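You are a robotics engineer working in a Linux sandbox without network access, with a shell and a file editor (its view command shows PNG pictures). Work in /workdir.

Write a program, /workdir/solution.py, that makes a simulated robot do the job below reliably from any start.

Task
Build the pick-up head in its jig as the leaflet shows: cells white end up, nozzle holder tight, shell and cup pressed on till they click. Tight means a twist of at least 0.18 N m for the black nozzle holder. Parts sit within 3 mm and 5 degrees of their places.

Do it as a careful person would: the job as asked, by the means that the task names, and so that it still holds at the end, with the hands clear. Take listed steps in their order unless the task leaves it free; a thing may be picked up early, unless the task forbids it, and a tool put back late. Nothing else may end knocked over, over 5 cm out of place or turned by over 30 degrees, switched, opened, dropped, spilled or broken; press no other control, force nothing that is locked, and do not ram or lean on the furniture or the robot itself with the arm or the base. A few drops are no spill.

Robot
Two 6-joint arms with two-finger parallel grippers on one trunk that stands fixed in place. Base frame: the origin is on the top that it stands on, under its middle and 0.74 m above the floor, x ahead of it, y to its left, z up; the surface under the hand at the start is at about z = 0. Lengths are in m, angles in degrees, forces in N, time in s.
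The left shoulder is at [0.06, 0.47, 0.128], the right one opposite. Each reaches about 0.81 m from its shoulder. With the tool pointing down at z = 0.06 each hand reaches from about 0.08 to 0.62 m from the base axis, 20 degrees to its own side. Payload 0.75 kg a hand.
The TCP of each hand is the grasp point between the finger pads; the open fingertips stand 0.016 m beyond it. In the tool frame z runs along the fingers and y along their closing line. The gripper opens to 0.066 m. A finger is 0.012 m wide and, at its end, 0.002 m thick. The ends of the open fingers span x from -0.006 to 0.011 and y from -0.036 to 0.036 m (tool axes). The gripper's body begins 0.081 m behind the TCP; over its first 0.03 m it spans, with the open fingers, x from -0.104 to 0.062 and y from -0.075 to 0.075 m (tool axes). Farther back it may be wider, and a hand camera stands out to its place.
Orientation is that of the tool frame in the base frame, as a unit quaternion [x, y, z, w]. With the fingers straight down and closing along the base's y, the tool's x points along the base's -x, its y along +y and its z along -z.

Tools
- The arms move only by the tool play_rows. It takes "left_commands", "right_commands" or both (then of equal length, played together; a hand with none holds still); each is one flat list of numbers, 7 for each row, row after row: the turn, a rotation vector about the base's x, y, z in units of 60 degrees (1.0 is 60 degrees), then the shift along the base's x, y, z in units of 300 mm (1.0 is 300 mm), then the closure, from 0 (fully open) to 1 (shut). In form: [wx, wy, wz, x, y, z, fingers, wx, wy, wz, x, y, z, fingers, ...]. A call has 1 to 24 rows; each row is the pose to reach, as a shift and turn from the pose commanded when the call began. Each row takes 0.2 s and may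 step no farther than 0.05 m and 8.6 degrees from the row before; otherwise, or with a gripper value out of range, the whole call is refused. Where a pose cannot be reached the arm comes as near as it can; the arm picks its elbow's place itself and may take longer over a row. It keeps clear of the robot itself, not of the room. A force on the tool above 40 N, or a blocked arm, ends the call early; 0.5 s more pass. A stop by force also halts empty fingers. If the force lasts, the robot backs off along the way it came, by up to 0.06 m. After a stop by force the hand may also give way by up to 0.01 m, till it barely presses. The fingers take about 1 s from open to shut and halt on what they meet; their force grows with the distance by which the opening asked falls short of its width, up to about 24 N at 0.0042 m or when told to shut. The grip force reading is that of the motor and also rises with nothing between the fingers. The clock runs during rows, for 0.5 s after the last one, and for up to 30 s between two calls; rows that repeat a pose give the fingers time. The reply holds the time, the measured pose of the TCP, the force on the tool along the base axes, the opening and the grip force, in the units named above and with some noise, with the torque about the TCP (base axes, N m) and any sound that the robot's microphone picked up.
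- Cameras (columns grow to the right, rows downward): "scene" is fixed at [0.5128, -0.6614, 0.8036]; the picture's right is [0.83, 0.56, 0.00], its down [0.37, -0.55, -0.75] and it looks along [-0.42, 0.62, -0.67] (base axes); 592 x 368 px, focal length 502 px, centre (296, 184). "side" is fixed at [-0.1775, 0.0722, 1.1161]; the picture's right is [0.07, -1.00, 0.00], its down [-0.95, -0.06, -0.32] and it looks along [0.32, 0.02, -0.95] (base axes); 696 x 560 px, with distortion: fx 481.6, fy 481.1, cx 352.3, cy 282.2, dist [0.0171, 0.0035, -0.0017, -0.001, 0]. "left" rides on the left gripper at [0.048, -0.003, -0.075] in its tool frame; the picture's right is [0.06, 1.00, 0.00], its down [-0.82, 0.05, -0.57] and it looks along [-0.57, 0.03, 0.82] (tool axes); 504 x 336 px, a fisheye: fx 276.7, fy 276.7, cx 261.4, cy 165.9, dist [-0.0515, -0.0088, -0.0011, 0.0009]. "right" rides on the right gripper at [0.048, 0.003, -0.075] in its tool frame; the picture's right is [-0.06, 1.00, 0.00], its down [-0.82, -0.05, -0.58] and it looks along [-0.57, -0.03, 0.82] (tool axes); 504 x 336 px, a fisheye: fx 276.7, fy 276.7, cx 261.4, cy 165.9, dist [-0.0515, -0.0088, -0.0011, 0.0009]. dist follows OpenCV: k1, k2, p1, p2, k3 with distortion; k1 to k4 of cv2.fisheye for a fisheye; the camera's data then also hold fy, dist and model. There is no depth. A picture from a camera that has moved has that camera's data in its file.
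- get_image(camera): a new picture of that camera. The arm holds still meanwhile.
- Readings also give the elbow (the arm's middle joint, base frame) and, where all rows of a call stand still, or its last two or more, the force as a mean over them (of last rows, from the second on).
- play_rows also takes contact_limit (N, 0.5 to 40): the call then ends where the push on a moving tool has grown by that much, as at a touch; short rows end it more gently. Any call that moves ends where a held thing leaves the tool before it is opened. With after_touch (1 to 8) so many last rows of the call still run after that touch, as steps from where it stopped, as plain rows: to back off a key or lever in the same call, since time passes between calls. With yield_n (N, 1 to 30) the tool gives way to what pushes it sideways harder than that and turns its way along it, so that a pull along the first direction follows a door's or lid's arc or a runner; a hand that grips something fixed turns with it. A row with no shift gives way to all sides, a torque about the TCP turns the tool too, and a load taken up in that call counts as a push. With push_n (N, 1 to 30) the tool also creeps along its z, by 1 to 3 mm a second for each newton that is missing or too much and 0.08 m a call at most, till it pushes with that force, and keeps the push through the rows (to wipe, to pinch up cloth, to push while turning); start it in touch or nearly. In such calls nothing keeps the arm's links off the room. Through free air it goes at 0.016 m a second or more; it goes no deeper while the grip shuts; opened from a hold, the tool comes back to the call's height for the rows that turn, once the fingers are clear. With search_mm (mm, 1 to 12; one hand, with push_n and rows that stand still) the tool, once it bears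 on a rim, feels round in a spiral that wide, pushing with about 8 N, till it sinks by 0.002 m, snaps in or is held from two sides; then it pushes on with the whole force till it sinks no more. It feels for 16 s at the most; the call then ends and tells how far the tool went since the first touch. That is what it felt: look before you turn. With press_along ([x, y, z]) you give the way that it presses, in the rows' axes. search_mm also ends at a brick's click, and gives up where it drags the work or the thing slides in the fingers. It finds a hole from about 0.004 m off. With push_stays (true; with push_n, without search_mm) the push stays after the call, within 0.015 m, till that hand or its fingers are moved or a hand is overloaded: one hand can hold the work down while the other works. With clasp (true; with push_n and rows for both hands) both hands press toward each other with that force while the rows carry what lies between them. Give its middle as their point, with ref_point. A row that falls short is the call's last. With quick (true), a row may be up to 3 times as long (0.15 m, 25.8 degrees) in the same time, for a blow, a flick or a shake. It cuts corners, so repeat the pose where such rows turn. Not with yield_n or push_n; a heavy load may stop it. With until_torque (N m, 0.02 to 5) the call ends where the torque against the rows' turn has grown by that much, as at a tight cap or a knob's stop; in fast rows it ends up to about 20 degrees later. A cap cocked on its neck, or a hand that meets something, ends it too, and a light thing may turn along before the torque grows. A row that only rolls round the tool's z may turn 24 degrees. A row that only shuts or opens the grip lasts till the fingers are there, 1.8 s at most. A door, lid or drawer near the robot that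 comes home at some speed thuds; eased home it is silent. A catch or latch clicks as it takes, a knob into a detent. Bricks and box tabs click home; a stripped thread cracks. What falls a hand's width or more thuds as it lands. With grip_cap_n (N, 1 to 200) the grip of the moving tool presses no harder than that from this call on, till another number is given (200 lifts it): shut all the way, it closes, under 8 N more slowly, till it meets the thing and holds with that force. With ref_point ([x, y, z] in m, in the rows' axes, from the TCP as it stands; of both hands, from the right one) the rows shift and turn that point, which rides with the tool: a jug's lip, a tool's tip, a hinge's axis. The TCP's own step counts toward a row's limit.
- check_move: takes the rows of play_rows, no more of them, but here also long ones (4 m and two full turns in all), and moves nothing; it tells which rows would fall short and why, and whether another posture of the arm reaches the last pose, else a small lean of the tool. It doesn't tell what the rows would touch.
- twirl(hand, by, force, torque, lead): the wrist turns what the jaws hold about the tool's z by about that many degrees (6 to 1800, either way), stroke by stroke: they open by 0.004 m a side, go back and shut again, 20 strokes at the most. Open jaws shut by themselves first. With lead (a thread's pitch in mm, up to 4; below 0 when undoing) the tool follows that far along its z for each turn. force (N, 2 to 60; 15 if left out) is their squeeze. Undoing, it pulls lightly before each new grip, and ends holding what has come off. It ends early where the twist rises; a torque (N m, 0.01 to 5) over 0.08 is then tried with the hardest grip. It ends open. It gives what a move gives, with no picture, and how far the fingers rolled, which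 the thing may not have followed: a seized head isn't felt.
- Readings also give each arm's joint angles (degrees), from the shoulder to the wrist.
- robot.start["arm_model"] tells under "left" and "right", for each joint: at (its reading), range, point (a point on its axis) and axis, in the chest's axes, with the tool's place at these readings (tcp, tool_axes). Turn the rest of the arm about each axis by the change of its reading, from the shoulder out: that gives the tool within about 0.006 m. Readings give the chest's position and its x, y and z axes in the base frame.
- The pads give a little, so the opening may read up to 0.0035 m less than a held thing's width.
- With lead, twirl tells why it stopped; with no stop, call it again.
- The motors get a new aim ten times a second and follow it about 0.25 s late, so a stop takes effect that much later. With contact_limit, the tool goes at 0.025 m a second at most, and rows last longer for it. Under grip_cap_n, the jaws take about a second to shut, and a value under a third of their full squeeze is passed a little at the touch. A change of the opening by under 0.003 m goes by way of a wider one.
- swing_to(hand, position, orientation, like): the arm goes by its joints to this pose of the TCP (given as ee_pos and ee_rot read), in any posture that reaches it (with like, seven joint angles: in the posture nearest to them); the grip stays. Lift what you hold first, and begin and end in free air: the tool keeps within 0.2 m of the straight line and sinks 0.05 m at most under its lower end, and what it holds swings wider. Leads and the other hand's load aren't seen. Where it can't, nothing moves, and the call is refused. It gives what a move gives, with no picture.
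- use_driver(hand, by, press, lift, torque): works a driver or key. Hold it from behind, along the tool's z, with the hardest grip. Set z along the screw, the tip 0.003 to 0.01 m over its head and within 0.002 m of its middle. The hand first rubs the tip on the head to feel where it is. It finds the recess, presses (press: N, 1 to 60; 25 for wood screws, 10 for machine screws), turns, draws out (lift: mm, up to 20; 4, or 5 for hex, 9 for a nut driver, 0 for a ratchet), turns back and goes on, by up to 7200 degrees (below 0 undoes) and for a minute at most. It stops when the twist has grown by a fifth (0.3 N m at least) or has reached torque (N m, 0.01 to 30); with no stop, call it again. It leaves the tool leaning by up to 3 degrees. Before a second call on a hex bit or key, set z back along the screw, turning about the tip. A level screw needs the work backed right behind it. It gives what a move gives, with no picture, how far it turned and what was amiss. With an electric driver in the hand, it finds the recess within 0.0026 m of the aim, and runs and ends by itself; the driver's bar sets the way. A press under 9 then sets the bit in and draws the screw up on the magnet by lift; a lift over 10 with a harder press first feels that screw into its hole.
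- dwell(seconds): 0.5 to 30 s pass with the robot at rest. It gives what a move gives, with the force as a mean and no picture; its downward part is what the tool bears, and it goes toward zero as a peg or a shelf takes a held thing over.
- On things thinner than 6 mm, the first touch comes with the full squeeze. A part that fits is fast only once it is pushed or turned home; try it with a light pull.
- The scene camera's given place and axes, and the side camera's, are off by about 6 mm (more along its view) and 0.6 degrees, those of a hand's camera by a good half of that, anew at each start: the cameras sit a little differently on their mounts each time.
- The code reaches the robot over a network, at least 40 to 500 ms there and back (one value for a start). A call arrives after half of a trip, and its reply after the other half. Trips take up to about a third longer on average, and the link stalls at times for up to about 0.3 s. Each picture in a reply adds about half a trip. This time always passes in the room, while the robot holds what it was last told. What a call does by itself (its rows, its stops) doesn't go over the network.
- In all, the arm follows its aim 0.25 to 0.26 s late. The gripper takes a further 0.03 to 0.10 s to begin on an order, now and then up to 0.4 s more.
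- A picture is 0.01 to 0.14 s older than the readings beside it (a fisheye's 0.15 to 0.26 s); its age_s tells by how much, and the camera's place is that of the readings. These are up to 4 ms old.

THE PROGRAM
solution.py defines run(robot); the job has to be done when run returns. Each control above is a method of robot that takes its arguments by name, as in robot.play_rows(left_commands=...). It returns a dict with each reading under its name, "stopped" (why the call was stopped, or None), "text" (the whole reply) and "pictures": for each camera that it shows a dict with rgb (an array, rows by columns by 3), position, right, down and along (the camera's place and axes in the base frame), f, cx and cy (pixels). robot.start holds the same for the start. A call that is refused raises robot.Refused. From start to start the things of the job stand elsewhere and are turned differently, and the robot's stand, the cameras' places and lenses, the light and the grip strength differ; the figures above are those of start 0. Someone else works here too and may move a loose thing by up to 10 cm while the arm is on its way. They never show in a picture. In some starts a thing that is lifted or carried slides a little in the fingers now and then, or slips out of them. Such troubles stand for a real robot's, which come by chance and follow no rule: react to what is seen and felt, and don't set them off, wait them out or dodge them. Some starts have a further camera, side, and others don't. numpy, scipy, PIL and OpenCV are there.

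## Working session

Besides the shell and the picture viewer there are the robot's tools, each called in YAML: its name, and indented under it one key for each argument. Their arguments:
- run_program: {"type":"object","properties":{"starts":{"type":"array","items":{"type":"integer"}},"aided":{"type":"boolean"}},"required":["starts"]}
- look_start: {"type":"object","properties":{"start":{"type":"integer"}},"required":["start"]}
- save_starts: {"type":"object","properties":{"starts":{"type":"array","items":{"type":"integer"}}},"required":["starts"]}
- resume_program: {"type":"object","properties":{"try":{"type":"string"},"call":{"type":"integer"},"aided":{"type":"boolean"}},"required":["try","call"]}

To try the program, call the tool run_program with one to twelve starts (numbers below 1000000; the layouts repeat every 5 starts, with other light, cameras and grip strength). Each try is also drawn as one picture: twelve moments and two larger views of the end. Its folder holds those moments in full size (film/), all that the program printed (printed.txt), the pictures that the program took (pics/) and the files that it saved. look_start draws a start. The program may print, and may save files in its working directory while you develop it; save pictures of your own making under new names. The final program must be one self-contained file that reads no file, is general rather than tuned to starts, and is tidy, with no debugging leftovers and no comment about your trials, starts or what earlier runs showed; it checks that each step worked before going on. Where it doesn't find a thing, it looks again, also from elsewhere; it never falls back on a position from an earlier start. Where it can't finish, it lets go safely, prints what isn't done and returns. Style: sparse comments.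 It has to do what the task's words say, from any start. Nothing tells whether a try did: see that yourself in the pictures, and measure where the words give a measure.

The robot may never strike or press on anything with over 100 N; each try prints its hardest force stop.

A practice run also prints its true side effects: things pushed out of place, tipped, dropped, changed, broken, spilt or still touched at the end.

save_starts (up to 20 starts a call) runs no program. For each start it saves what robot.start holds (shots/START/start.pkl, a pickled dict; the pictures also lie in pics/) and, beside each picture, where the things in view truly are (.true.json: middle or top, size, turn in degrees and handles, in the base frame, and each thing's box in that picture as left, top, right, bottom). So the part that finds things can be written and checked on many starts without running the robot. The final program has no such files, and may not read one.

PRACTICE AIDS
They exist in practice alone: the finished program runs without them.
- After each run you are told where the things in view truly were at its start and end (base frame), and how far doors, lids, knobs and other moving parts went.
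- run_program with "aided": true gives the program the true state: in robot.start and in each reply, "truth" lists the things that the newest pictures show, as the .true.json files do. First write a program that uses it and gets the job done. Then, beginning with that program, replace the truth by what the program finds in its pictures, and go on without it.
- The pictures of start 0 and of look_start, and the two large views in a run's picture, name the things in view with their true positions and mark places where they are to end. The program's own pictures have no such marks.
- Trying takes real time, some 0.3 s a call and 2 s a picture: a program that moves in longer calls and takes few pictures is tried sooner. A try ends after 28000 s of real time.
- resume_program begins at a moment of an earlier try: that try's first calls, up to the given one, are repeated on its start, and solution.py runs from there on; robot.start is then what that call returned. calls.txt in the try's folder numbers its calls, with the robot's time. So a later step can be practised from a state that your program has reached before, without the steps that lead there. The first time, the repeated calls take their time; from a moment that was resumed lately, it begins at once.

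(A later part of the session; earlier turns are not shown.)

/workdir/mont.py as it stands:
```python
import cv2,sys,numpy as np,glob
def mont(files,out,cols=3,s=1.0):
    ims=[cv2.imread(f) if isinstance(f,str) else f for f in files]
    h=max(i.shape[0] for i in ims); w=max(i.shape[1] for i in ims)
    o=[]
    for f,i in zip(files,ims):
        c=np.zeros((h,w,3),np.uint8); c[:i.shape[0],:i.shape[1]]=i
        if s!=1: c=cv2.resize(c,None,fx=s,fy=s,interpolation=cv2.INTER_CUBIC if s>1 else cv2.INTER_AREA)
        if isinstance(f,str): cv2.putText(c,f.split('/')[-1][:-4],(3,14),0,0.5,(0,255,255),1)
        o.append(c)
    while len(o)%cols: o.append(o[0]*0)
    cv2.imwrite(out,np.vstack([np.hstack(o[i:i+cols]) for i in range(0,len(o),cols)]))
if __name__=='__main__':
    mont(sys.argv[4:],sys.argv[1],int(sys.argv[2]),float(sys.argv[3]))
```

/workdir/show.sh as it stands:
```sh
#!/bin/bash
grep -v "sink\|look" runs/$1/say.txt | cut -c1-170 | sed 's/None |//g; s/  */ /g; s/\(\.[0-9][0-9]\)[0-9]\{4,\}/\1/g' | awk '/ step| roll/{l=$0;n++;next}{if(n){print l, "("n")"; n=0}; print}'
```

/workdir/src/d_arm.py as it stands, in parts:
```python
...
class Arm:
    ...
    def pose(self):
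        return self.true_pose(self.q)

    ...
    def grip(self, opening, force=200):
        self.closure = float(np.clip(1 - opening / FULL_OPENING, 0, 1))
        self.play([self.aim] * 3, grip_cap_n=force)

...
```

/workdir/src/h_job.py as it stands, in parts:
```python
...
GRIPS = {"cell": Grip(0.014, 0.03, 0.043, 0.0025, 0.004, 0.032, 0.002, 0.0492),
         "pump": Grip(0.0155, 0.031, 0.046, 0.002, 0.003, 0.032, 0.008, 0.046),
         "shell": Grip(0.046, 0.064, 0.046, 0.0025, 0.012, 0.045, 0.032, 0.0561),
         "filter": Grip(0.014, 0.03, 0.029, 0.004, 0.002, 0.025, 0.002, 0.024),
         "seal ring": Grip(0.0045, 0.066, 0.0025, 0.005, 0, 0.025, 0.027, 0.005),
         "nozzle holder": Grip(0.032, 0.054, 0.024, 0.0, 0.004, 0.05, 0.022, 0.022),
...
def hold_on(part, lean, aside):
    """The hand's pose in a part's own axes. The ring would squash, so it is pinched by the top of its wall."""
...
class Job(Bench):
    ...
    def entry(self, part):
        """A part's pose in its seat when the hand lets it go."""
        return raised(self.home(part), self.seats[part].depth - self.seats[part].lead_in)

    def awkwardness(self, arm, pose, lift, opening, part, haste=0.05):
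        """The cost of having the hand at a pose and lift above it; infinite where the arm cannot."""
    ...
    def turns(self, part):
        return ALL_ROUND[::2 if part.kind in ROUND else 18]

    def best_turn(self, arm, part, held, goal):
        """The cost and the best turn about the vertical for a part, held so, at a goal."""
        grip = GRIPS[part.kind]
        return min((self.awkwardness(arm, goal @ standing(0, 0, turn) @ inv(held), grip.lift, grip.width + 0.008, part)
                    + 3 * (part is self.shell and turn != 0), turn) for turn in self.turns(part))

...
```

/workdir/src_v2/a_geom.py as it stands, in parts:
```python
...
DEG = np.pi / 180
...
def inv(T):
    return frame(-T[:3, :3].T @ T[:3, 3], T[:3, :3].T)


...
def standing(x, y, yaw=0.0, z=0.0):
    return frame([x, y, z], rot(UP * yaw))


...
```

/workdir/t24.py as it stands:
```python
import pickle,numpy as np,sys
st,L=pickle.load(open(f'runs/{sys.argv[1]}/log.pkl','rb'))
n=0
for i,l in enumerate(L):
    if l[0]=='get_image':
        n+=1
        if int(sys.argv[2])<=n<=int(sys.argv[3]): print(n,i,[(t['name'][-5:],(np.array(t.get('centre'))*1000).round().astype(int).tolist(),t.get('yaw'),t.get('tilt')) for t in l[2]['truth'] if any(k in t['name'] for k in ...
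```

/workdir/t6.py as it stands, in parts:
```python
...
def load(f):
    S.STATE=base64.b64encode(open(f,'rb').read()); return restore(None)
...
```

View /workdir/v/a.png

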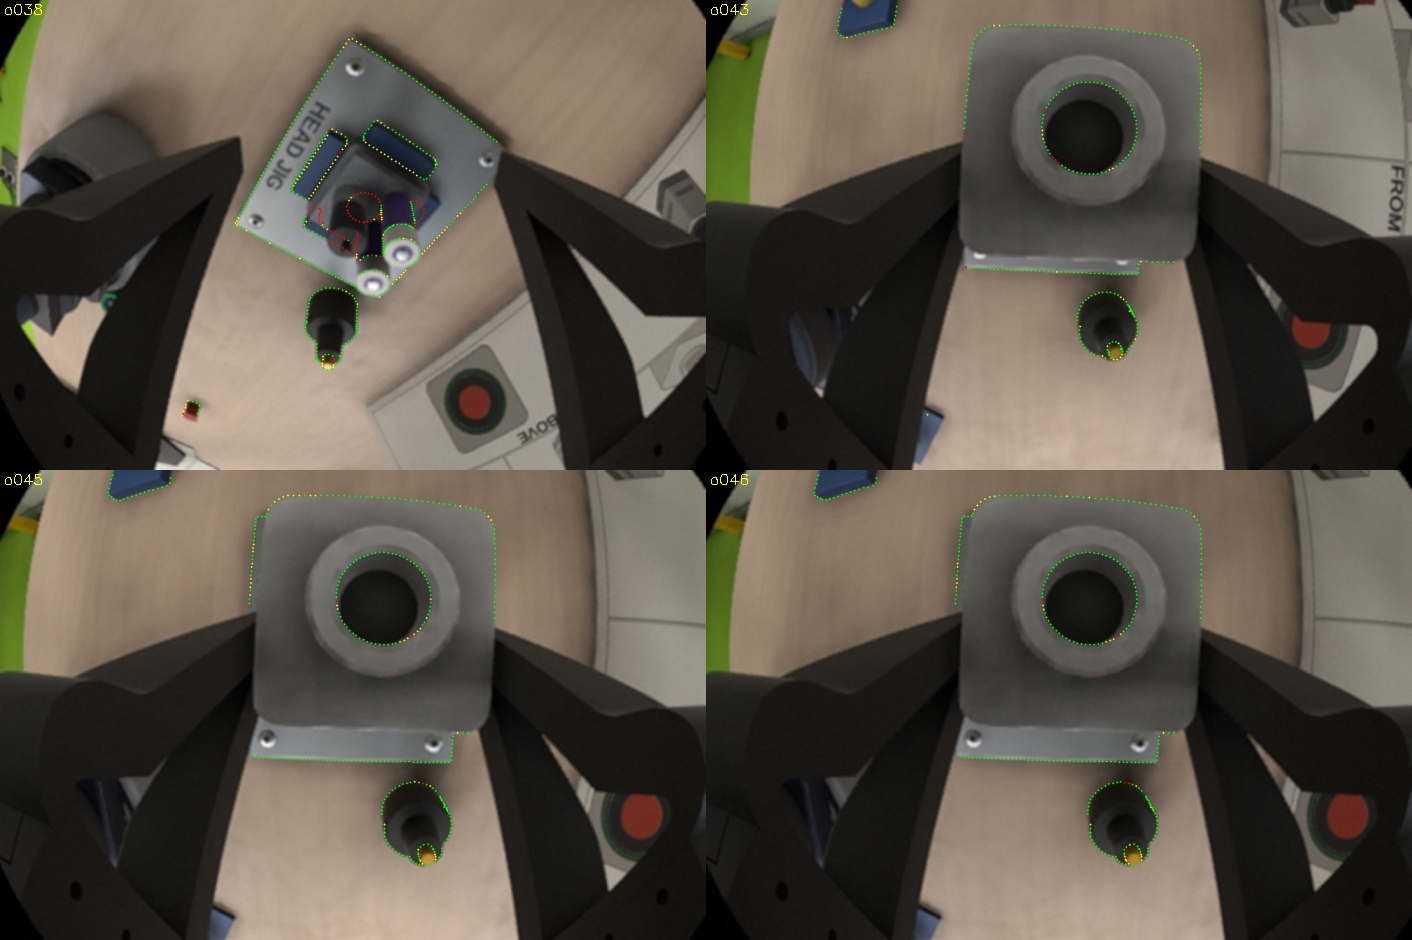

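```bash
cd /workdir && grep -v "route" runs/043_start3/say.txt | cut -c1-190 | sed 's/None |//g; s/  */ /g' | awk '/ step| roll| sink/{l=$0;n++;next}{if(n){print l, "("n")"; n=0}; print}' | sed -n '/checkpoint 5/,$p' | head -44 | cut -c1-160
cat > t26.py <<'E'
import pickle,glob,numpy as np,sys
for f in sorted(glob.glob(sys.argv[1]+'/log.pkl')):
    st,L=pickle.load(open(f,'rb'))
    last={}
    for i,l in enumerate(L):
        if l[0]!='get_image' or 'truth' not in l[2]: continue
        for t in l[2]['truth']:
            if 'centre' not in t or 'cell' in t['name'] or 'box' in t['name'] or 'leaflet' in t['name']: continue
            c=np.array(t['centre']); n=t['name']
            if n in last and abs(c[2]-last[n][2])<0.004 and c[2]<0.036 and np.linalg.norm(c-last[n])>0.013: print(f,i,n,last[n],c)
            last[n]=c
E
python3 t26.py 'runs/0[34]*'
```

```text
== checkpoint 5 call 261 t None
pick seal ring right 0.6 lean 11.999999999999986 yaw 99.68025185150137
 look55 c264 [-0.83 -0.78 0.39 0.06 -0.16 0.21] jig:0.60 shel:0.81 seal:0.88 filt:0.95 
 look56 c266 [-0.14 0.52 -0.63 0.01 0. 0.01] jig:0.59 seal:0.80 shel:0.93 
 sink [ 0.64 -0.51 1.37 0.21 0.03 -0.32] [0.2 0.9 1.7] (4)
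 look57 c272 [0.08 0.1 0.1 0.11 0.03 0.03] jig:0.50 seal:0.90 shel:0.87 
 look58 c274 [-0.06 -0.18 -0.17 -0.01 -0.02 0.01] jig:0.24 seal:0.90 
 sink [ 0.22 -0.17 -0.18 -0.18 0.2 -0.16] [-0.2 1.1 1.9] (4)
 look59 c278 [ 0.19 0.23 -0.34 0.02 0.01 0.04] jig:0.00 seal:0.87 nozz:0.55 
 sink [ 0.43 0.49 0.01 0.11 -0.19 0.24] [-0.1 -0.3 0.6] (15)
 regrip 0.0041
 sink [ 0.61 0.1 1. 0.08 -0.04 -0.33] [ 0.4 -1.5 7.8] (7)
 regrip 0.0041
 sink [ 0.12 -0.09 -0.72 -0.09 0.07 0. ] [ 0. -1. 1.3] (4)
 held 0.0 23.1 [ 4.22 15.2 16.49] [-11.43 -0. ]
TROUBLE the seal ring is not between the fingers call 307
 look60 c317 [-0.77 0.52 0.18 0.35 0.4 0.04] rack:1.00 jig:0.70 
 look61 c320 [ 0.47 -0.37 -0.1 -0.15 -0.29 0.08] rack:0.99 jig:0.69 shel:0.89 
 look62 c322 [ 0.11 -0.11 0.42 -0.09 0.04 -0. ] rack:1.00 jig:0.68 shel:0.79 filt:1.00 
 look63 c324 [ 0.1 -0.17 0.37 -0.02 0.01 -0.01] rack:1.00 jig:0.75 shel:0.84 filt:0.82 
 look64 c326 [-0.77 -0.14 -0.19 -0.02 0. -0. ] jig:0.85 shel:0.84 nozz:0.86 filt:0.69 
 look65 c330 [ 0.55 -1.17 0.08 -0.5 -0.15 -0.15] nozz:0.91 cup:0.79 
pick seal ring left 0.6 lean 11.999999999999986 yaw 259.99983631548673
 look66 c335 [-0.62 -0.01 -0.28 0.06 0.07 -0.11] seal:0.44 nozz:0.93 
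 look67 c338 [ 0.17 0.85 -0.22 0.29 0.09 0. ] rack:1.00 jig:0.88 
 look68 c341 [ 0.53 -0.6 -0.11 -0.25 -0.25 0.15] rack:0.99 jig:0.66 shel:0.85 
 look69 c343 [ 0.12 -0.06 0.46 -0.09 0.02 0. ] rack:0.99 jig:0.72 shel:0.83 filt:0.93 
 look70 c345 [ 0.01 0.07 0.29 0.01 0.08 -0.02] rack:1.00 jig:0.74 shel:0.89 filt:0.88 
 look71 c347 [-0.49 -0.08 -0.15 0.03 -0.03 0.05] jig:0.85 shel:0.92 nozz:0.85 filt:0.62 
 look72 c351 [ 0.18 0.03 -0.02 -0.03 -0.02 -0.09] nozz:0.93 cup:0.79 
pick seal ring left 0.6 lean 11.999999999999986 yaw 260.0125739375771
 look73 c356 [-0.47 0.08 -0.51 0.07 0.11 -0.25] seal:0.48 nozz:0.94 
 look74 c358 [-0.13 -0.04 0. 0.01 -0.03 -0.02] seal:0.29 nozz:0.97 
pick seal ring left 0.6 lean 11.999999999999986 yaw 260.0726683628152
 look75 c360 [ 0.09 0.12 0.16 0.01 -0.03 0.03] seal:0.44 nozz:0.94 
 look76 c363 [-0.01 0.78 0.02 0.24 0.17 0.02] rack:1.00 jig:0.83 
 look77 c366 [ 0.53 -0.64 -0.22 -0.27 -0.28 0.11] rack:0.99 jig:0.66 shel:0.90 
 look78 c368 [-0.02 -0.08 0.45 -0.09 0.1 0.1 ] rack:0.98 jig:0.71 shel:0.84 filt:0.93 
 look79 c370 [-0.1 0.17 0.17 0.03 0.06 -0.08] rack:1.00 jig:0.75 shel:0.84 filt:0.88 
 look80 c372 [-0.18 -0.35 -0.1 -0.01 -0.03 0.09] jig:0.83 shel:0.89 nozz:0.85 filt:0.89 
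 look81 c376 [ 0.05 -0.03 -0.01 0.02 -0. -0.03] nozz:0.93 cup:0.79 
pick seal ring left 0.6 lean 11.999999999999986 yaw 259.9979339419308
 look82 c381 [-0.61 0.17 -0.32 0.07 -0. -0.26] seal:0.46 nozz:0.92 
 look83 c383 [-0.32 0.26 -0.73 0.09 0.09 0.04] seal:0.00 nozz:1.00 
runs/041_start13/log.pkl 314 black nozzle holder [ 0.144 -0.174  0.026] [ 0.086 -0.249  0.026]
runs/043_start10/log.pkl 77 white shell [0.164 0.212 0.035] [0.221 0.246 0.035]
runs/043_start10/log.pkl 79 white shell [0.221 0.246 0.035] [0.246 0.26  0.035]
runs/043_start14/log.pkl 169 white shell [ 0.018 -0.308  0.035] [-0.027 -0.247  0.035]
```

```bash
cd /workdir && python3 t24.py 043_start3 55 67 seal | cut -c1-220;  grep -v "route" runs/043_start3/say.txt | cut -c1-190 | sed 's/None |//g; s/  */ /g' | sed -n '/look59/,/look60/p'; python3 mont.py v/a.png 2 0.7 runs/043_start3/o056.jpg runs/043_start3/o057.jpg runs/043_start3/o058.jpg runs/043_start3/o059.jpg runs/043_start3/o066.jpg runs/043_start3/o074.jpg
```

```text
55 263 [(' ring', [27, -118, 15], 68.0, 0), (' rest', [27, -118, 8], -112.0, 0)]
56 265 [(' ring', [27, -118, 15], 68.0, 0), (' rest', [27, -118, 8], -112.0, 0)]
57 271 [(' ring', [33, -117, 15], 68.0, 0), (' rest', [31, -118, 8], -112.0, 0)]
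58 273 [(' ring', [33, -117, 15], 68.0, 0), (' rest', [31, -118, 8], -112.0, 0)]
59 277 [(' ring', [33, -117, 15], 68.0, 0), (' rest', [31, -118, 8], -112.0, 0)]
60 316 [(' ring', [35, -119, 14], 75.0, 22)]
61 319 [(' ring', [35, -119, 14], 75.0, 22)]
62 321 [(' ring', [35, -119, 14], 75.0, 22), (' rest', [29, -118, 8], -110.0, 0)]
63 323 [(' ring', [35, -119, 14], 75.0, 22), (' rest', [29, -118, 8], -110.0, 0)]
64 325 [(' ring', [35, -119, 14], 75.0, 22), (' rest', [29, -118, 8], -110.0, 0)]
65 329 [(' ring', [35, -119, 14], 75.0, 22), (' rest', [29, -118, 8], -110.0, 0)]
66 334 [(' ring', [35, -119, 14], 75.0, 22), (' rest', [29, -118, 8], -110.0, 0)]
67 337 [(' ring', [35, -119, 14], 75.0, 22)]
 look59 c278 [ 0.19 0.23 -0.34 0.02 0.01 0.04] jig:0.00 seal:0.87 nozz:0.55 
 sink [ 0.39 -0.13 5.46 -0.16 0.21 0.21] [-0.2 1.1 1.9]
 sink [ 0.42 0.78 2.25 -0. 0.22 0.2 ] [0.6 0.2 3.5]
 sink [ 0.89 0.97 1.24 0.09 -0.1 -0.41] [0.4 1.9 3.1]
 sink [-0.49 -0.72 -0.57 0.01 0.07 0.11] [-0.8 1.2 1.9]
 sink [-0.48 -1.01 -0.87 -0.08 0.13 0.19] [0.2 1.4 1.5]
 sink [-0.48 -1.2 -1.08 -0.17 0.2 0.2 ] [-1.2 0.8 1.9]
 sink [ 1.09 -1.62 -2.31 -0.3 -0.23 -0.33] [ 0.5 -0.8 1.9]
 sink [ 0.68 -1.72 -2.83 -0.47 -0.26 -0.09] [-0.2 -2.4 0.9]
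 sink [-0.19 -0.91 -3.51 -0.24 0.01 -0.24] [-0.6 -2.4 0.9]
 sink [-0.06 1.68 -3.06 0.51 -0.06 0.08] [ 0.3 -0.3 2.3]
 sink [-0.86 1.19 -3.26 0.48 0.11 0.01] [-0.1 0. 0.1]
 sink [-0.97 -0.8 -3.59 -0.08 0.13 0.18] [-0.3 -1.4 1. ]
 sink [-0.98 -0.8 -3.81 -0.24 0.12 0.19] [-0.8 -2.6 1.7]
 sink [ 0.43 0.49 -3.99 0.11 -0.19 0.24] [-0.1 -0.3 0.6]
 sink [ 0.43 0.49 0.01 0.11 -0.19 0.24] [-0.1 -0.3 0.6]
 regrip 0.0041
 sink [-0. -0. 1.5 -0. -0. -0. ] [-1.7 -0.9 0.5]
 sink [-0.19 1.59 1.32 0.41 -0.05 -0.01] [-0.7 1. 3. ]
 sink [-0.07 1.59 0.94 0.74 -0.02 -0.09] [-0.7 4. 4.6]
 sink [-0.06 0.91 0.92 0.32 0.19 -0.06] [-0.4 -1.2 4.7]
 sink [ 0.62 0.1 0.91 0.16 0.05 -0.32] [-1. -0.7 5.2]
 sink [ 0.61 0. 1. 0.08 -0.06 -0.17] [ 0.9 -2.2 6.6]
 sink [ 0.61 0.1 1. 0.08 -0.04 -0.33] [ 0.4 -1.5 7.8]
 regrip 0.0041
 sink [-0. -0. 1.5 -0. -0. -0. ] [-0.6 1. 1.6]
 sink [ 0. -0.1 1.4 -0. -0. -0. ] [0.6 0.1 1.9]
 sink [ 0.02 0.7 0.92 0.32 0.02 -0.01] [-0.3 0.2 4.2]
 sink [ 0.12 -0.09 -0.72 -0.09 0.07 0. ] [ 0. -1. 1.3]
 held 0.0 23.1 [ 4.22 15.2 16.49] [-11.43 -0. ]
TROUBLE the seal ring is not between the fingers call 307
 look60 c317 [-0.77 0.52 0.18 0.35 0.4 0.04] rack:1.00 jig:0.70 
```

View /workdir/v/a.png

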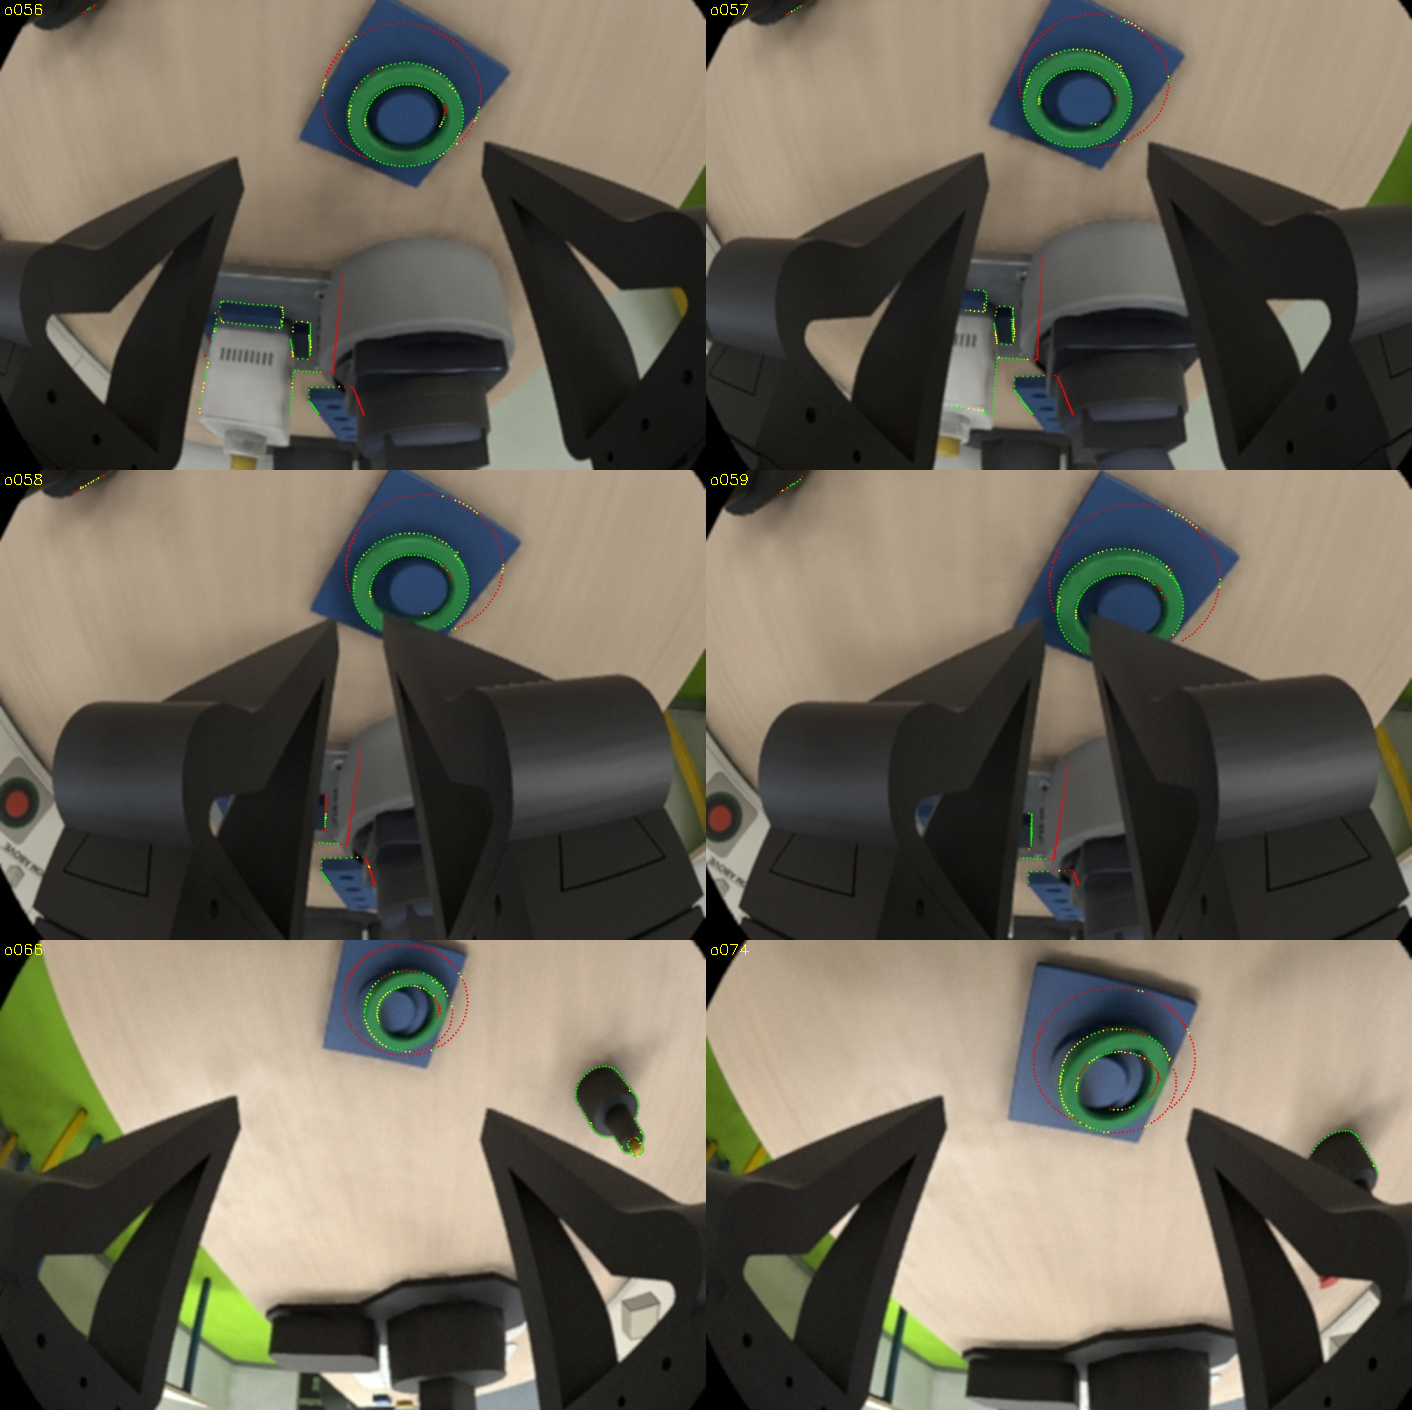

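```bash
cd /workdir && for f in runs/03[0-9]_*/say.txt runs/04*/say.txt; do awk -v f=$f '/^pick seal/{p=$0; s=""} /sink/{k=$0} /regrip/{s=s" "$2} /^ held/{ if(p){getline nx; while (nx ~ /route/) getline nx; print substr(f,6,12), substr(p,16,24), "|", s, $2, $3, "|", substr(k,8,20), "|", substr(nx,1,30); p=""}}' $f; done
```

```text
031_start0/s left 0.01 lean 0.0 yaw 2 |  0.0055 24.3 | [-0.29 -0.06 -0.36   |  look65 c376 [ 0.07  0.09  0.0
035_start1/s left 0.01 lean 0.0 yaw 2 |  0.0053 32.8 | [ 0.65 -0.06  1.6  - |  look62 c324 [-0.24  0.08  0.0
035_start4/s left 1.15 lean 19.999999 |  0.0044 21.5 | [ 0.2   0.17 -1.19 - |  look60 c290 [ 0.5   0.02 -0.2
035_start5/s left 0.01 lean 0.0 yaw 2 |  0.0055 33.0 | [ 0.09 -0.08 -0.15 - |  look60 c277 [-0.04  0.03  0.1
041_start11/ left 0.0 lean 0.0 yaw 27 |  0.0054 29.1 | [-0.54  0.55  0.59 - |  look63 c348 [-0.22 -0.02 -0.1
041_start13/ right 0.6 lean 11.999999 |  0.0055 32.6 | [ 0.06 -0.71 -2.05 - |  look65 c348 [ 0.01 -0.01 -0.0
041_start14/ left 1.13 lean 11.999999 |  0.0036 27.3 | [0.39 0.3  0.12 0.06 | TROUBLE the left arm was stopp
041_start14/ left 1.32 lean 11.999999 |  0.004 27.0 | [-0.41  0.11  0.52 - |  look67 c337 [ 0.11 -0.04  0.0
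041_start3/s right 0.6 lean 11.999999 |  0.0037 29.2 | [-0.58 -0.09  0.52   | TROUBLE the right arm was stop
041_start4/s left 1.12 lean 11.999999 |  0.0055 20.9 | [-0.56  0.23  0.26 - |  look60 c291 [ 0.37 -0.01 -0.1
041_start6/s left 0.01 lean 0.0 yaw 2 |  0.0054 32.7 | [-0.2  -0.35 -2.16   |  look60 c305 [-0.07  0.05 -0.0
041_start8/s right 0.6 lean 11.999999 |  0.0038 32.8 | [-0.27 -0.29 -0.45 - |  look73 c434 [ 0.07 -0.18  0.0
041_start9/s left 1.14 lean 19.999999 |  0.0046 33.1 | [ 0.2   0.73 -2.49   |  look157 c1342 [ 0.17 -0.11 -0
043_start10/ left 0.0 lean 0.0 yaw 30 |  0.0056 20.6 | [-0.17  0.26 -2.61   |  look61 c282 [ 0.18  0.02 -0.0
043_start14/ left 1.15 lean 19.999999 |  0.0036 0.004 0.0043 27.3 | [ 0.03 -0.12 -0.09 - |  look61 c296 [ 0.24 -0.06 -0.1
043_start2/s left 0.29 lean 0.0 yaw 2 |  0.0053 32.0 | [ 0.07 -0.4   2.58 - |  look91 c622 [ 0.06  0.04 -0. 
043_start3/s right 0.6 lean 11.999999 |  0.0041 0.0041 0.0 23.1 | [ 0.12 -0.09 -0.72 - | TROUBLE the seal ring is not b
043_start9/s left 1.15 lean 19.999999 |  0.004 0.0036 0.004 32.9 | [-0.18 -0.6   0.62 - |  look62 c339 [-0.08 -0.05  0.0
043_start9/s left 1.18 lean 19.999999 |  0.0043 0.0046 32.5 | [-0.21  0.19  0.29   |  look72 c384 [ 0.09  0.   -0.1
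```

```bash
cd /workdir && cat x_ring.py; grep -il "ring" runs/0[012]*/printed.txt runs/0[012]*/say.txt 2>/dev/null | head -30; ls runs | tr '\n' ' '
```

```text
def run(robot):
    tap = Tap(robot)
    try:
        job = restore(tap); arm = job.arms[0]
        for a in job.arms:
            a.read(robot.start); T = a.forward(a.q)[0]
            a.read(a.call('swing_to', hand=a.name, position=T[:3, 3].tolist(), orientation=Rotation.from_matrix(T[:3, :3]).as_quat().tolist())); a.aim = T
        job.map.put_on(job.ring, job.shell, frame(UP * 0.06), spread(1, 1, 1, 1))
        job.groups[2] = job.groups[2][1:]
        say(job.settle(arm, job.ring))
        job.map.put_on(job.ring, job.shell, job.seats[job.ring].place, spread(0.15, 0.2, 0.1, 0.3)); job.to_do.pop(0)
        job.build()
    except Trouble as e:
        print('TROUBLE', e); say('TROUBLE', e)
    finally: pickle.dump((robot.start, LOG), open('log.pkl', 'wb'))
runs/003_start0/printed.txt
runs/008_start0/printed.txt
runs/008_start2/printed.txt
runs/008_start4/printed.txt
runs/009_start1/printed.txt
runs/009_start2/printed.txt
runs/009_start3/printed.txt
runs/016_start0/say.txt
runs/017_start0/say.txt
runs/023_start0/say.txt
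runs/024_start0/say.txt
002_start1 003_start0 004_start0 004_start5 005_start0 006_start0 007_start0 008_start0 008_start1 008_start2 008_start3 008_start4 009_start1 009_start2 009_start3 010_start0 011_start0 012_start0 013_start0 014_start0 015_start0 016_start0 017_start0 018_start0 019_start0 020_start0 021_start0 022_start0 023_start0 024_start0 025_start0 026_start0 027_start0 028_start0 029_start0 029_start5 030_start0 031_start0 031_start1 032_start0 033_start0 034_start0 035_start1 035_start2 035_start3 035_start4 035_start5 036_start4 037_start0 037_start2 037_start4 038_start2 039_start2 040_start0 041_start10 041_start11 041_start12 041_start13 041_start14 041_start2 041_start3 041_start4 041_start6 041_start7 041_start8 041_start9 042_start9 043_start10 043_start12 043_start14 043_start2 043_start3 043_start4 043_start7 043_start9 
```

```bash
cd /workdir && for r in 016 017 023 024; do echo == $r; grep -A14 -i "pick.*ring" runs/${r}_start0/say.txt | grep -v "sink\|look" | cut -c1-150 | head -8; done; for r in 016 017 018 019 020 021 022; do python3 - <<E
import pickle
try:
    st,L=pickle.load(open('runs/${r}_start0/log.pkl','rb'))
    print('$r',[(i,l[1].get('grip_cap_n'),l[2].get('left_opening')) for i,l in enumerate(L) if l[1].get('grip_cap_n') and l[1].get('grip_cap_n')<200][:12])
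except Exception as e: print('$r',e)
E
done
```

```text
== 016
pick seal ring left 0.2 lean 0.0 yaw 292.3492802964503
 above [-1.47  1.74 -2.77  0.09 -0.18 -0.14] [ 0.12 -0.19 -0.32 -0.37  0.3   0.29]
 at grasp [ 1.56  1.66 -2.22  0.05 -0.2  -0.05] [ 0.18 -0.14 -0.62 -0.26  0.56  0.34]
 at grasp [-1.57  0.81 -0.75 -0.01  0.13 -0.15] [ 0.13 -0.06 -0.86 -0.33  0.7   0.39]
 at grasp [-0.28 -0.54  0.01  0.12 -0.07  0.07] [ 0.09 -0.14 -0.71 -0.28  0.59  0.3 ]
 grip 0.0357 2.5 [-0.18 -0.24 -1.23  0.21 -0.14 -0.08]
 held [ 4.12 -0.   14.29] [0.14 0.  ]
 lifted 0.0192 [-1.    3.33 13.6   1.04  0.18  0.11] stopped in row 6 (left hand): the held thing left the tool; the commanded pose is now the measure
== 017
pick seal ring left 1.26 lean 0.0 yaw 287.6218900431951
 at grasp [ 0.11  0.06 -0.72 -0.06  0.06 -0.06]
 held 0.0352 7.5 [ 3.22  0.   11.69] [-0.02 -0.  ]
 lifted 0.0225 [-0.83  1.11 13.4   0.7   0.24 -0.06]
insert seal ring 3.27
== 023
pick seal ring left 6.17 lean 11.999999999999986 yaw 287.61494483452725
== 024
pick seal ring left 6.17 lean 11.999999999999986 yaw 287.61494483452725
016 [(215, 2, 0.0357)]
017 [(208, 8, 0.0352)]
018 []
019 []
020 []
021 []
022 []
```

```bash
cd /workdir && ./show.sh 043_start9 | grep -v route | sed -n '/checkpoint 5/,/checkpoint 7/p' | cut -c1-150 | awk '/tighten/{l=$0;n++;next}{if(n){print l, "("n")"; n=0}; print}'
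```

```text
== checkpoint 5 call 292 t None
pick seal ring left 1.15 lean 19.99 yaw 261.25
 regrip 0.004
 regrip 0.0036
 held 0.004 32.9 [ 6.38 15.2 17.23] [-19.41 0. ]
 slid? 0.47 [ 7.18 14.49 15.12] [-12.31 -0.02]
insert seal ring inf
set down seal ring 1.60 [150. 30. 0.]
 step [0.97 0.17 2.26] [0.9 1.6 6.5]  (4)
pick seal ring left 1.18 lean 19.99 yaw 269.78
 regrip 0.0043
 held 0.0046 32.5 [ 8.83 15.2 18.77] [-20.01 0. ]
insert seal ring 0.0
 step [-0.41 -0.4 -1.08] [-0.4 -6. 4.8]  (5)
 merits [0.77 0.77 0.72 0.67 0. 0. 0.51 0.52 0.44 0.43 0.54 0.27 0.33 0. 0.24 0.27 0.47 0. 0.41 0.41 0.43 0.42 0.36]
 result [ 0.3 -0.37 1.19 0.36 -0.01 -0. ] [([0.01, -0.141, 0.079], 0)]
== checkpoint 6 call 411 t None
pick nozzle holder right 0.16 lean 0.0 yaw 358.95
 held 0.0314 33.3 [-0.29 0. 23.23] [-0.02 -0. ]
insert nozzle holder 0.04
 step [-0.01 0.78 -0.06] [0.1 0. 4.8]  (5)
 merits [0.8 0.79 0.81 0.81]
 result [-0.08 -0.17 4.93 0.11 -0.13 -0. ] [([0.01, -0.14, 0.111], 0)]
== checkpoint screw call 449 t None
strokes -0.08 right 59.99
 roll -34.38 [-0.3 -0.3 23.71] [-0.2 -2.2 0.5] 0.03 0.0317 stopped in row 9 (right hand): the torque grew by the amount asked; the commanded pose is n
 tighten -46.91 0.245 [-0.79 -0.19 23.31] [0.4 2.6 4.9] [] (11)
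 merits [0.75 0.75 0.77 0. ]
 result [-0.19 -0.48 2.2 0.58 -0.04 0. ] [([0.01, -0.14, 0.107], 0)]
TROUBLE the nozzle holder is not down on the ring call 814
 merits [0.75 0.77 0.8 0.25]
 result [-0.09 -0.48 2.4 0.59 -0.06 0. ] [([0.01, -0.14, 0.107], 0)]
== checkpoint screw call 822 t None
strokes -0.08 right 59.99
 roll -19.38 [-0.3 -0.72 19.51] [-0.6 -1.4 -1. ] -0.04 0.0317 stopped in row 3 (right hand): the torque grew by the amount asked; the commanded pose i
 tighten -21.41 0.271 [-0.58 -0.81 19.33] [0.3 0. 9.5] ['pop', 'snap'] (3)
 merits [0.62 0.59 0.57 0.22]
 result [-0. -0.04 -0.15 0.11 0.15 -0.01] [([0.01, -0.14, 0.107], 0)]
== checkpoint 7 call 878 t None
```

```bash
cd /workdir && python3 t24.py 043_start2 25 50 cell | cut -c1-220 | sed "s/' cell', //g" | sed -n '1,7p;16,26p'; python3 t24.py 043_start2 19 21 cell;  ./show.sh 043_start2 | sed -n 16,30p
```

```text
25 127 [([3, 336, 60], 93.0, 0), ([150, 99, 39], 133.0, 0)]
26 129 [([151, 81, 111], 150.0, 0), ([150, 99, 39], 133.0, 0)]
27 131 [([149, 80, 93], 150.0, 0), ([150, 99, 39], 133.0, 0)]
28 133 [([148, 86, 68], 150.0, 1), ([150, 100, 39], 133.0, 1)]
29 136 [([149, 86, 62], 150.0, 1), ([150, 100, 39], 133.0, 1)]
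30 151 [([149, 84, 63], 150.0, 1), ([148, 127, 26], -112.0, 119)]
31 166 [([149, 85, 63], 150.0, 1), ([148, 127, 26], -113.0, 119)]
40 309 [([148, 86, 63], 149.0, 1), ([148, 127, 26], -113.0, 119)]
41 333 [([150, 85, 62], 150.0, 1), ([148, 127, 26], -113.0, 119)]
42 346 [([146, 85, 63], 149.0, 1), ([148, 127, 26], -113.0, 119)]
43 360 [([150, 87, 63], 150.0, 2), ([148, 127, 26], -113.0, 119)]
44 373 [([148, 83, 62], 150.0, 2), ([148, 127, 26], -113.0, 119)]
45 383 [([107, -26, 108], -131.0, 2), ([148, 127, 25], -113.0, 119)]
46 385 [([107, -26, 89], -130.0, 1), ([148, 127, 25], -113.0, 119)]
47 387 [([107, -26, 64], -131.0, 1), ([148, 127, 25], -113.0, 119)]
48 389 [([106, -25, 41], -130.0, 2), ([148, 127, 25], -113.0, 119)]
49 392 [([106, -25, 33], -131.0, 1), ([148, 127, 25], -113.0, 119)]
50 405 [([107, -26, 25], -131.0, 0), ([148, 127, 25], -113.0, 119)]
19 71 [(' cell', [3, 338, 29], 93.0, 0), (' cell', [150, 99, 66], 130.0, 3)]
20 88 [(' cell', [3, 338, 29], 93.0, 0), (' cell', [150, 100, 66], 129.0, 1)]
21 111 [(' cell', [3, 338, 29], 93.0, 0), (' cell', [150, 99, 39], 133.0, 0)]
== checkpoint 0 call 32 t 58.2
pick cell left 1.14 lean 19.99 yaw 242.01
 route 1 [0.3] 16
 route 1 [0.3] 2
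 held 0.013 32.0 [-12.1 -0. 40.33] [19.61 0. ]
insert cell 0.01
 route 1 [0.3] 9
 step [ 0.17 -0.95 -8.54] [0.1 1.8 3. ]  (26)
 route 1 [0.3] 6
 merits [0.73 0.73 0.44 0.45 0.49 0.5 ]
 result [-0.05 0.24 1.25 -0.46 -0.01 0. ] [([0.003, 0.338, 0.029], 0), ([0.15, 0.099, 0.039], 0)]
== checkpoint 1 call 112 t None
pick cell left 6.64 lean 36.0 yaw 211.70
 route 1 [0.3] 11
 route 1 [0.3] 2
```

```bash
cd /workdir && cat t6.py t23.py; ls runs/043_start3/*.pkl runs/043_start9/*.pkl
```

```text
import solution as S, base64, sys, numpy as np
from solution import *
def load(f):
    S.STATE=base64.b64encode(open(f,'rb').read()); return restore(None)
if __name__=='__main__':
  for f in sys.argv[1:]:
    job=load(f); print(job.room.foot)
    for b in job.map.known: print(b.kind,b.pose[:3,3]/MM,round(heading(b.pose)/DEG))
from t6 import *
import time
S.say=lambda *a:None
for f in sys.argv[1:]:
  job=load(f); print(f)
  if 'start4' in f: job.room.side=-1; job.room.foot=job.room.foot*0+0.25
  for part in job.to_do:
    t=time.time()
    if part is job.shell: job.square_up(part)
    out=[]
    for arm in job.arms:
        cost,hold=job.plan_grasp(arm,part)
        if hold is not None:
            c2=job.best_turn(arm,part,inv(hold),job.entry(part))[0]
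            out.append(f'{arm.name} {cost:.2f} seat {c2:.2f} lean {np.arccos(-hold[2,2])/DEG:.0f} yaw {heading(part.pose@hold)/DEG:.0f} leave {leave(arm,arm.joints_for(part.pose@hold),GRIPS[part.kind].opening)/MM:.0f}')
    print(' ',part.kind,out,round(time.time()-t,1))
    job.enter_seated(part,part.pose,spread(1,1,1,1))
runs/043_start3/log.pkl
runs/043_start3/state_0.pkl
runs/043_start3/state_1.pkl
runs/043_start3/state_2.pkl
runs/043_start3/state_3.pkl
runs/043_start3/state_4.pkl
runs/043_start3/state_5.pkl
runs/043_start9/log.pkl
runs/043_start9/state_0.pkl
runs/043_start9/state_1.pkl
runs/043_start9/state_2.pkl
runs/043_start9/state_3.pkl
runs/043_start9/state_4.pkl
runs/043_start9/state_5.pkl
runs/043_start9/state_6.pkl
runs/043_start9/state_7.pkl
runs/043_start9/state_screw.pkl
```

```bash
cd /workdir && cat > t27.py <<'E'
from t6 import *
S.say=lambda *a:None
for f in sys.argv[1:]:
  job=load(f); print(f); part=job.ring; grip=GRIPS[part.kind]
  for arm in job.arms:
    for lean in (0,6,-6,12,-12,20,-20):
        hold=hold_on(part,lean*DEG,0)
        c=[job.awkwardness(arm,part.pose@standing(0,0,t)@hold,grip.lift,grip.opening,part) for t in job.turns(part)]
        c2=[job.awkwardness(arm,part.pose@standing(0,0,t)@hold,grip.lift,0.012,part) for t in job.turns(part)]
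        print(arm.name,lean,'pick %.2f (narrow %.2f)'%(min(c),min(c2)),'seat %.2f'%job.best_turn(arm,part,inv(hold),job.entry(part))[0])
E
python3 t27.py runs/043_start3/state_5.pkl runs/043_start9/state_5.pkl runs/043_start2/state_5.pkl
```

```text
runs/043_start3/state_5.pkl
left 0 pick 1.52 (narrow 0.46) seat 0.01
left 6 pick 0.76 (narrow 0.76) seat 0.01
left -6 pick 0.18 (narrow 0.18) seat 0.03
left 12 pick 0.44 (narrow 0.44) seat 0.01
left -12 pick 0.04 (narrow 0.04) seat 0.03
left 20 pick 0.29 (narrow 0.29) seat 0.01
left -20 pick 0.37 (narrow 0.23) seat 0.02
right 0 pick 0.02 (narrow 0.02) seat inf
right 6 pick 0.02 (narrow 0.02) seat 0.61
right -6 pick 0.01 (narrow 0.01) seat inf
right 12 pick 0.02 (narrow 0.02) seat 0.26
right -12 pick 0.00 (narrow 0.00) seat 0.00
right 20 pick 0.03 (narrow 0.03) seat 0.24
right -20 pick 0.01 (narrow 0.01) seat 0.00
runs/043_start9/state_5.pkl
left 0 pick 0.07 (narrow 0.02) seat inf
left 6 pick 0.21 (narrow 0.07) seat inf
left -6 pick 0.02 (narrow 0.02) seat inf
left 12 pick 0.18 (narrow 0.07) seat 1.32
left -12 pick 0.03 (narrow 0.03) seat 0.53
left 20 pick 0.18 (narrow 0.09) seat 0.72
left -20 pick 0.00 (narrow 0.00) seat 0.02
right 0 pick inf (narrow inf) seat 0.00
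right 6 pick inf (narrow inf) seat 0.00
right -6 pick inf (narrow inf) seat 0.00
right 12 pick inf (narrow inf) seat 0.00
right -12 pick inf (narrow inf) seat 0.00
right 20 pick inf (narrow inf) seat 0.00
right -20 pick inf (narrow inf) seat 0.00
runs/043_start2/state_5.pkl
left 0 pick 0.29 (narrow 0.25) seat 0.00
left 6 pick 0.89 (narrow 0.45) seat 0.00
left -6 pick 0.10 (narrow 0.10) seat 0.01
left 12 pick 0.61 (narrow 0.28) seat 0.00
left -12 pick 4.09 (narrow 1.32) seat 0.01
left 20 pick 0.63 (narrow 0.20) seat 0.00
left -20 pick 1.83 (narrow 0.63) seat 0.01
right 0 pick 0.01 (narrow 0.01) seat inf
right 6 pick 0.01 (narrow 0.01) seat inf
right -6 pick 0.02 (narrow 0.02) seat inf
right 12 pick 0.12 (narrow 0.02) seat inf
right -12 pick 0.01 (narrow 0.01) seat inf
right 20 pick 0.11 (narrow 0.07) seat inf
right -20 pick 0.01 (narrow 0.01) seat inf
```

```bash
cd /workdir && python3 - <<'E'
import pickle,cv2,numpy as np
def pic(run,n):
    st,L=pickle.load(open(f'runs/{run}/log.pkl','rb'))
    P=[l[2] for l in L if l[0]=='get_image'][n-1]; return list(P['pictures'].values())[0]['rgb']
ims=[]
for run,n,(x,y) in [('043_start7',25,(259,139)),('043_start7',27,(259,110)),('043_start4',18,(259,155)),('043_start2',29,(259,120)),('043_start12',38,(275,185)),('043_start12',35,(259,150))]:
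    im=pic(run,n)[y-50:y+50,x-40:x+40,::-1]; ims.append(cv2.resize(im,None,fx=6,fy=6,interpolation=cv2.INTER_CUBIC))
cv2.imwrite('v/a.png',np.vstack([np.hstack(ims[:3]),np.hstack(ims[3:])]))
E
```

```text
(no output)
```

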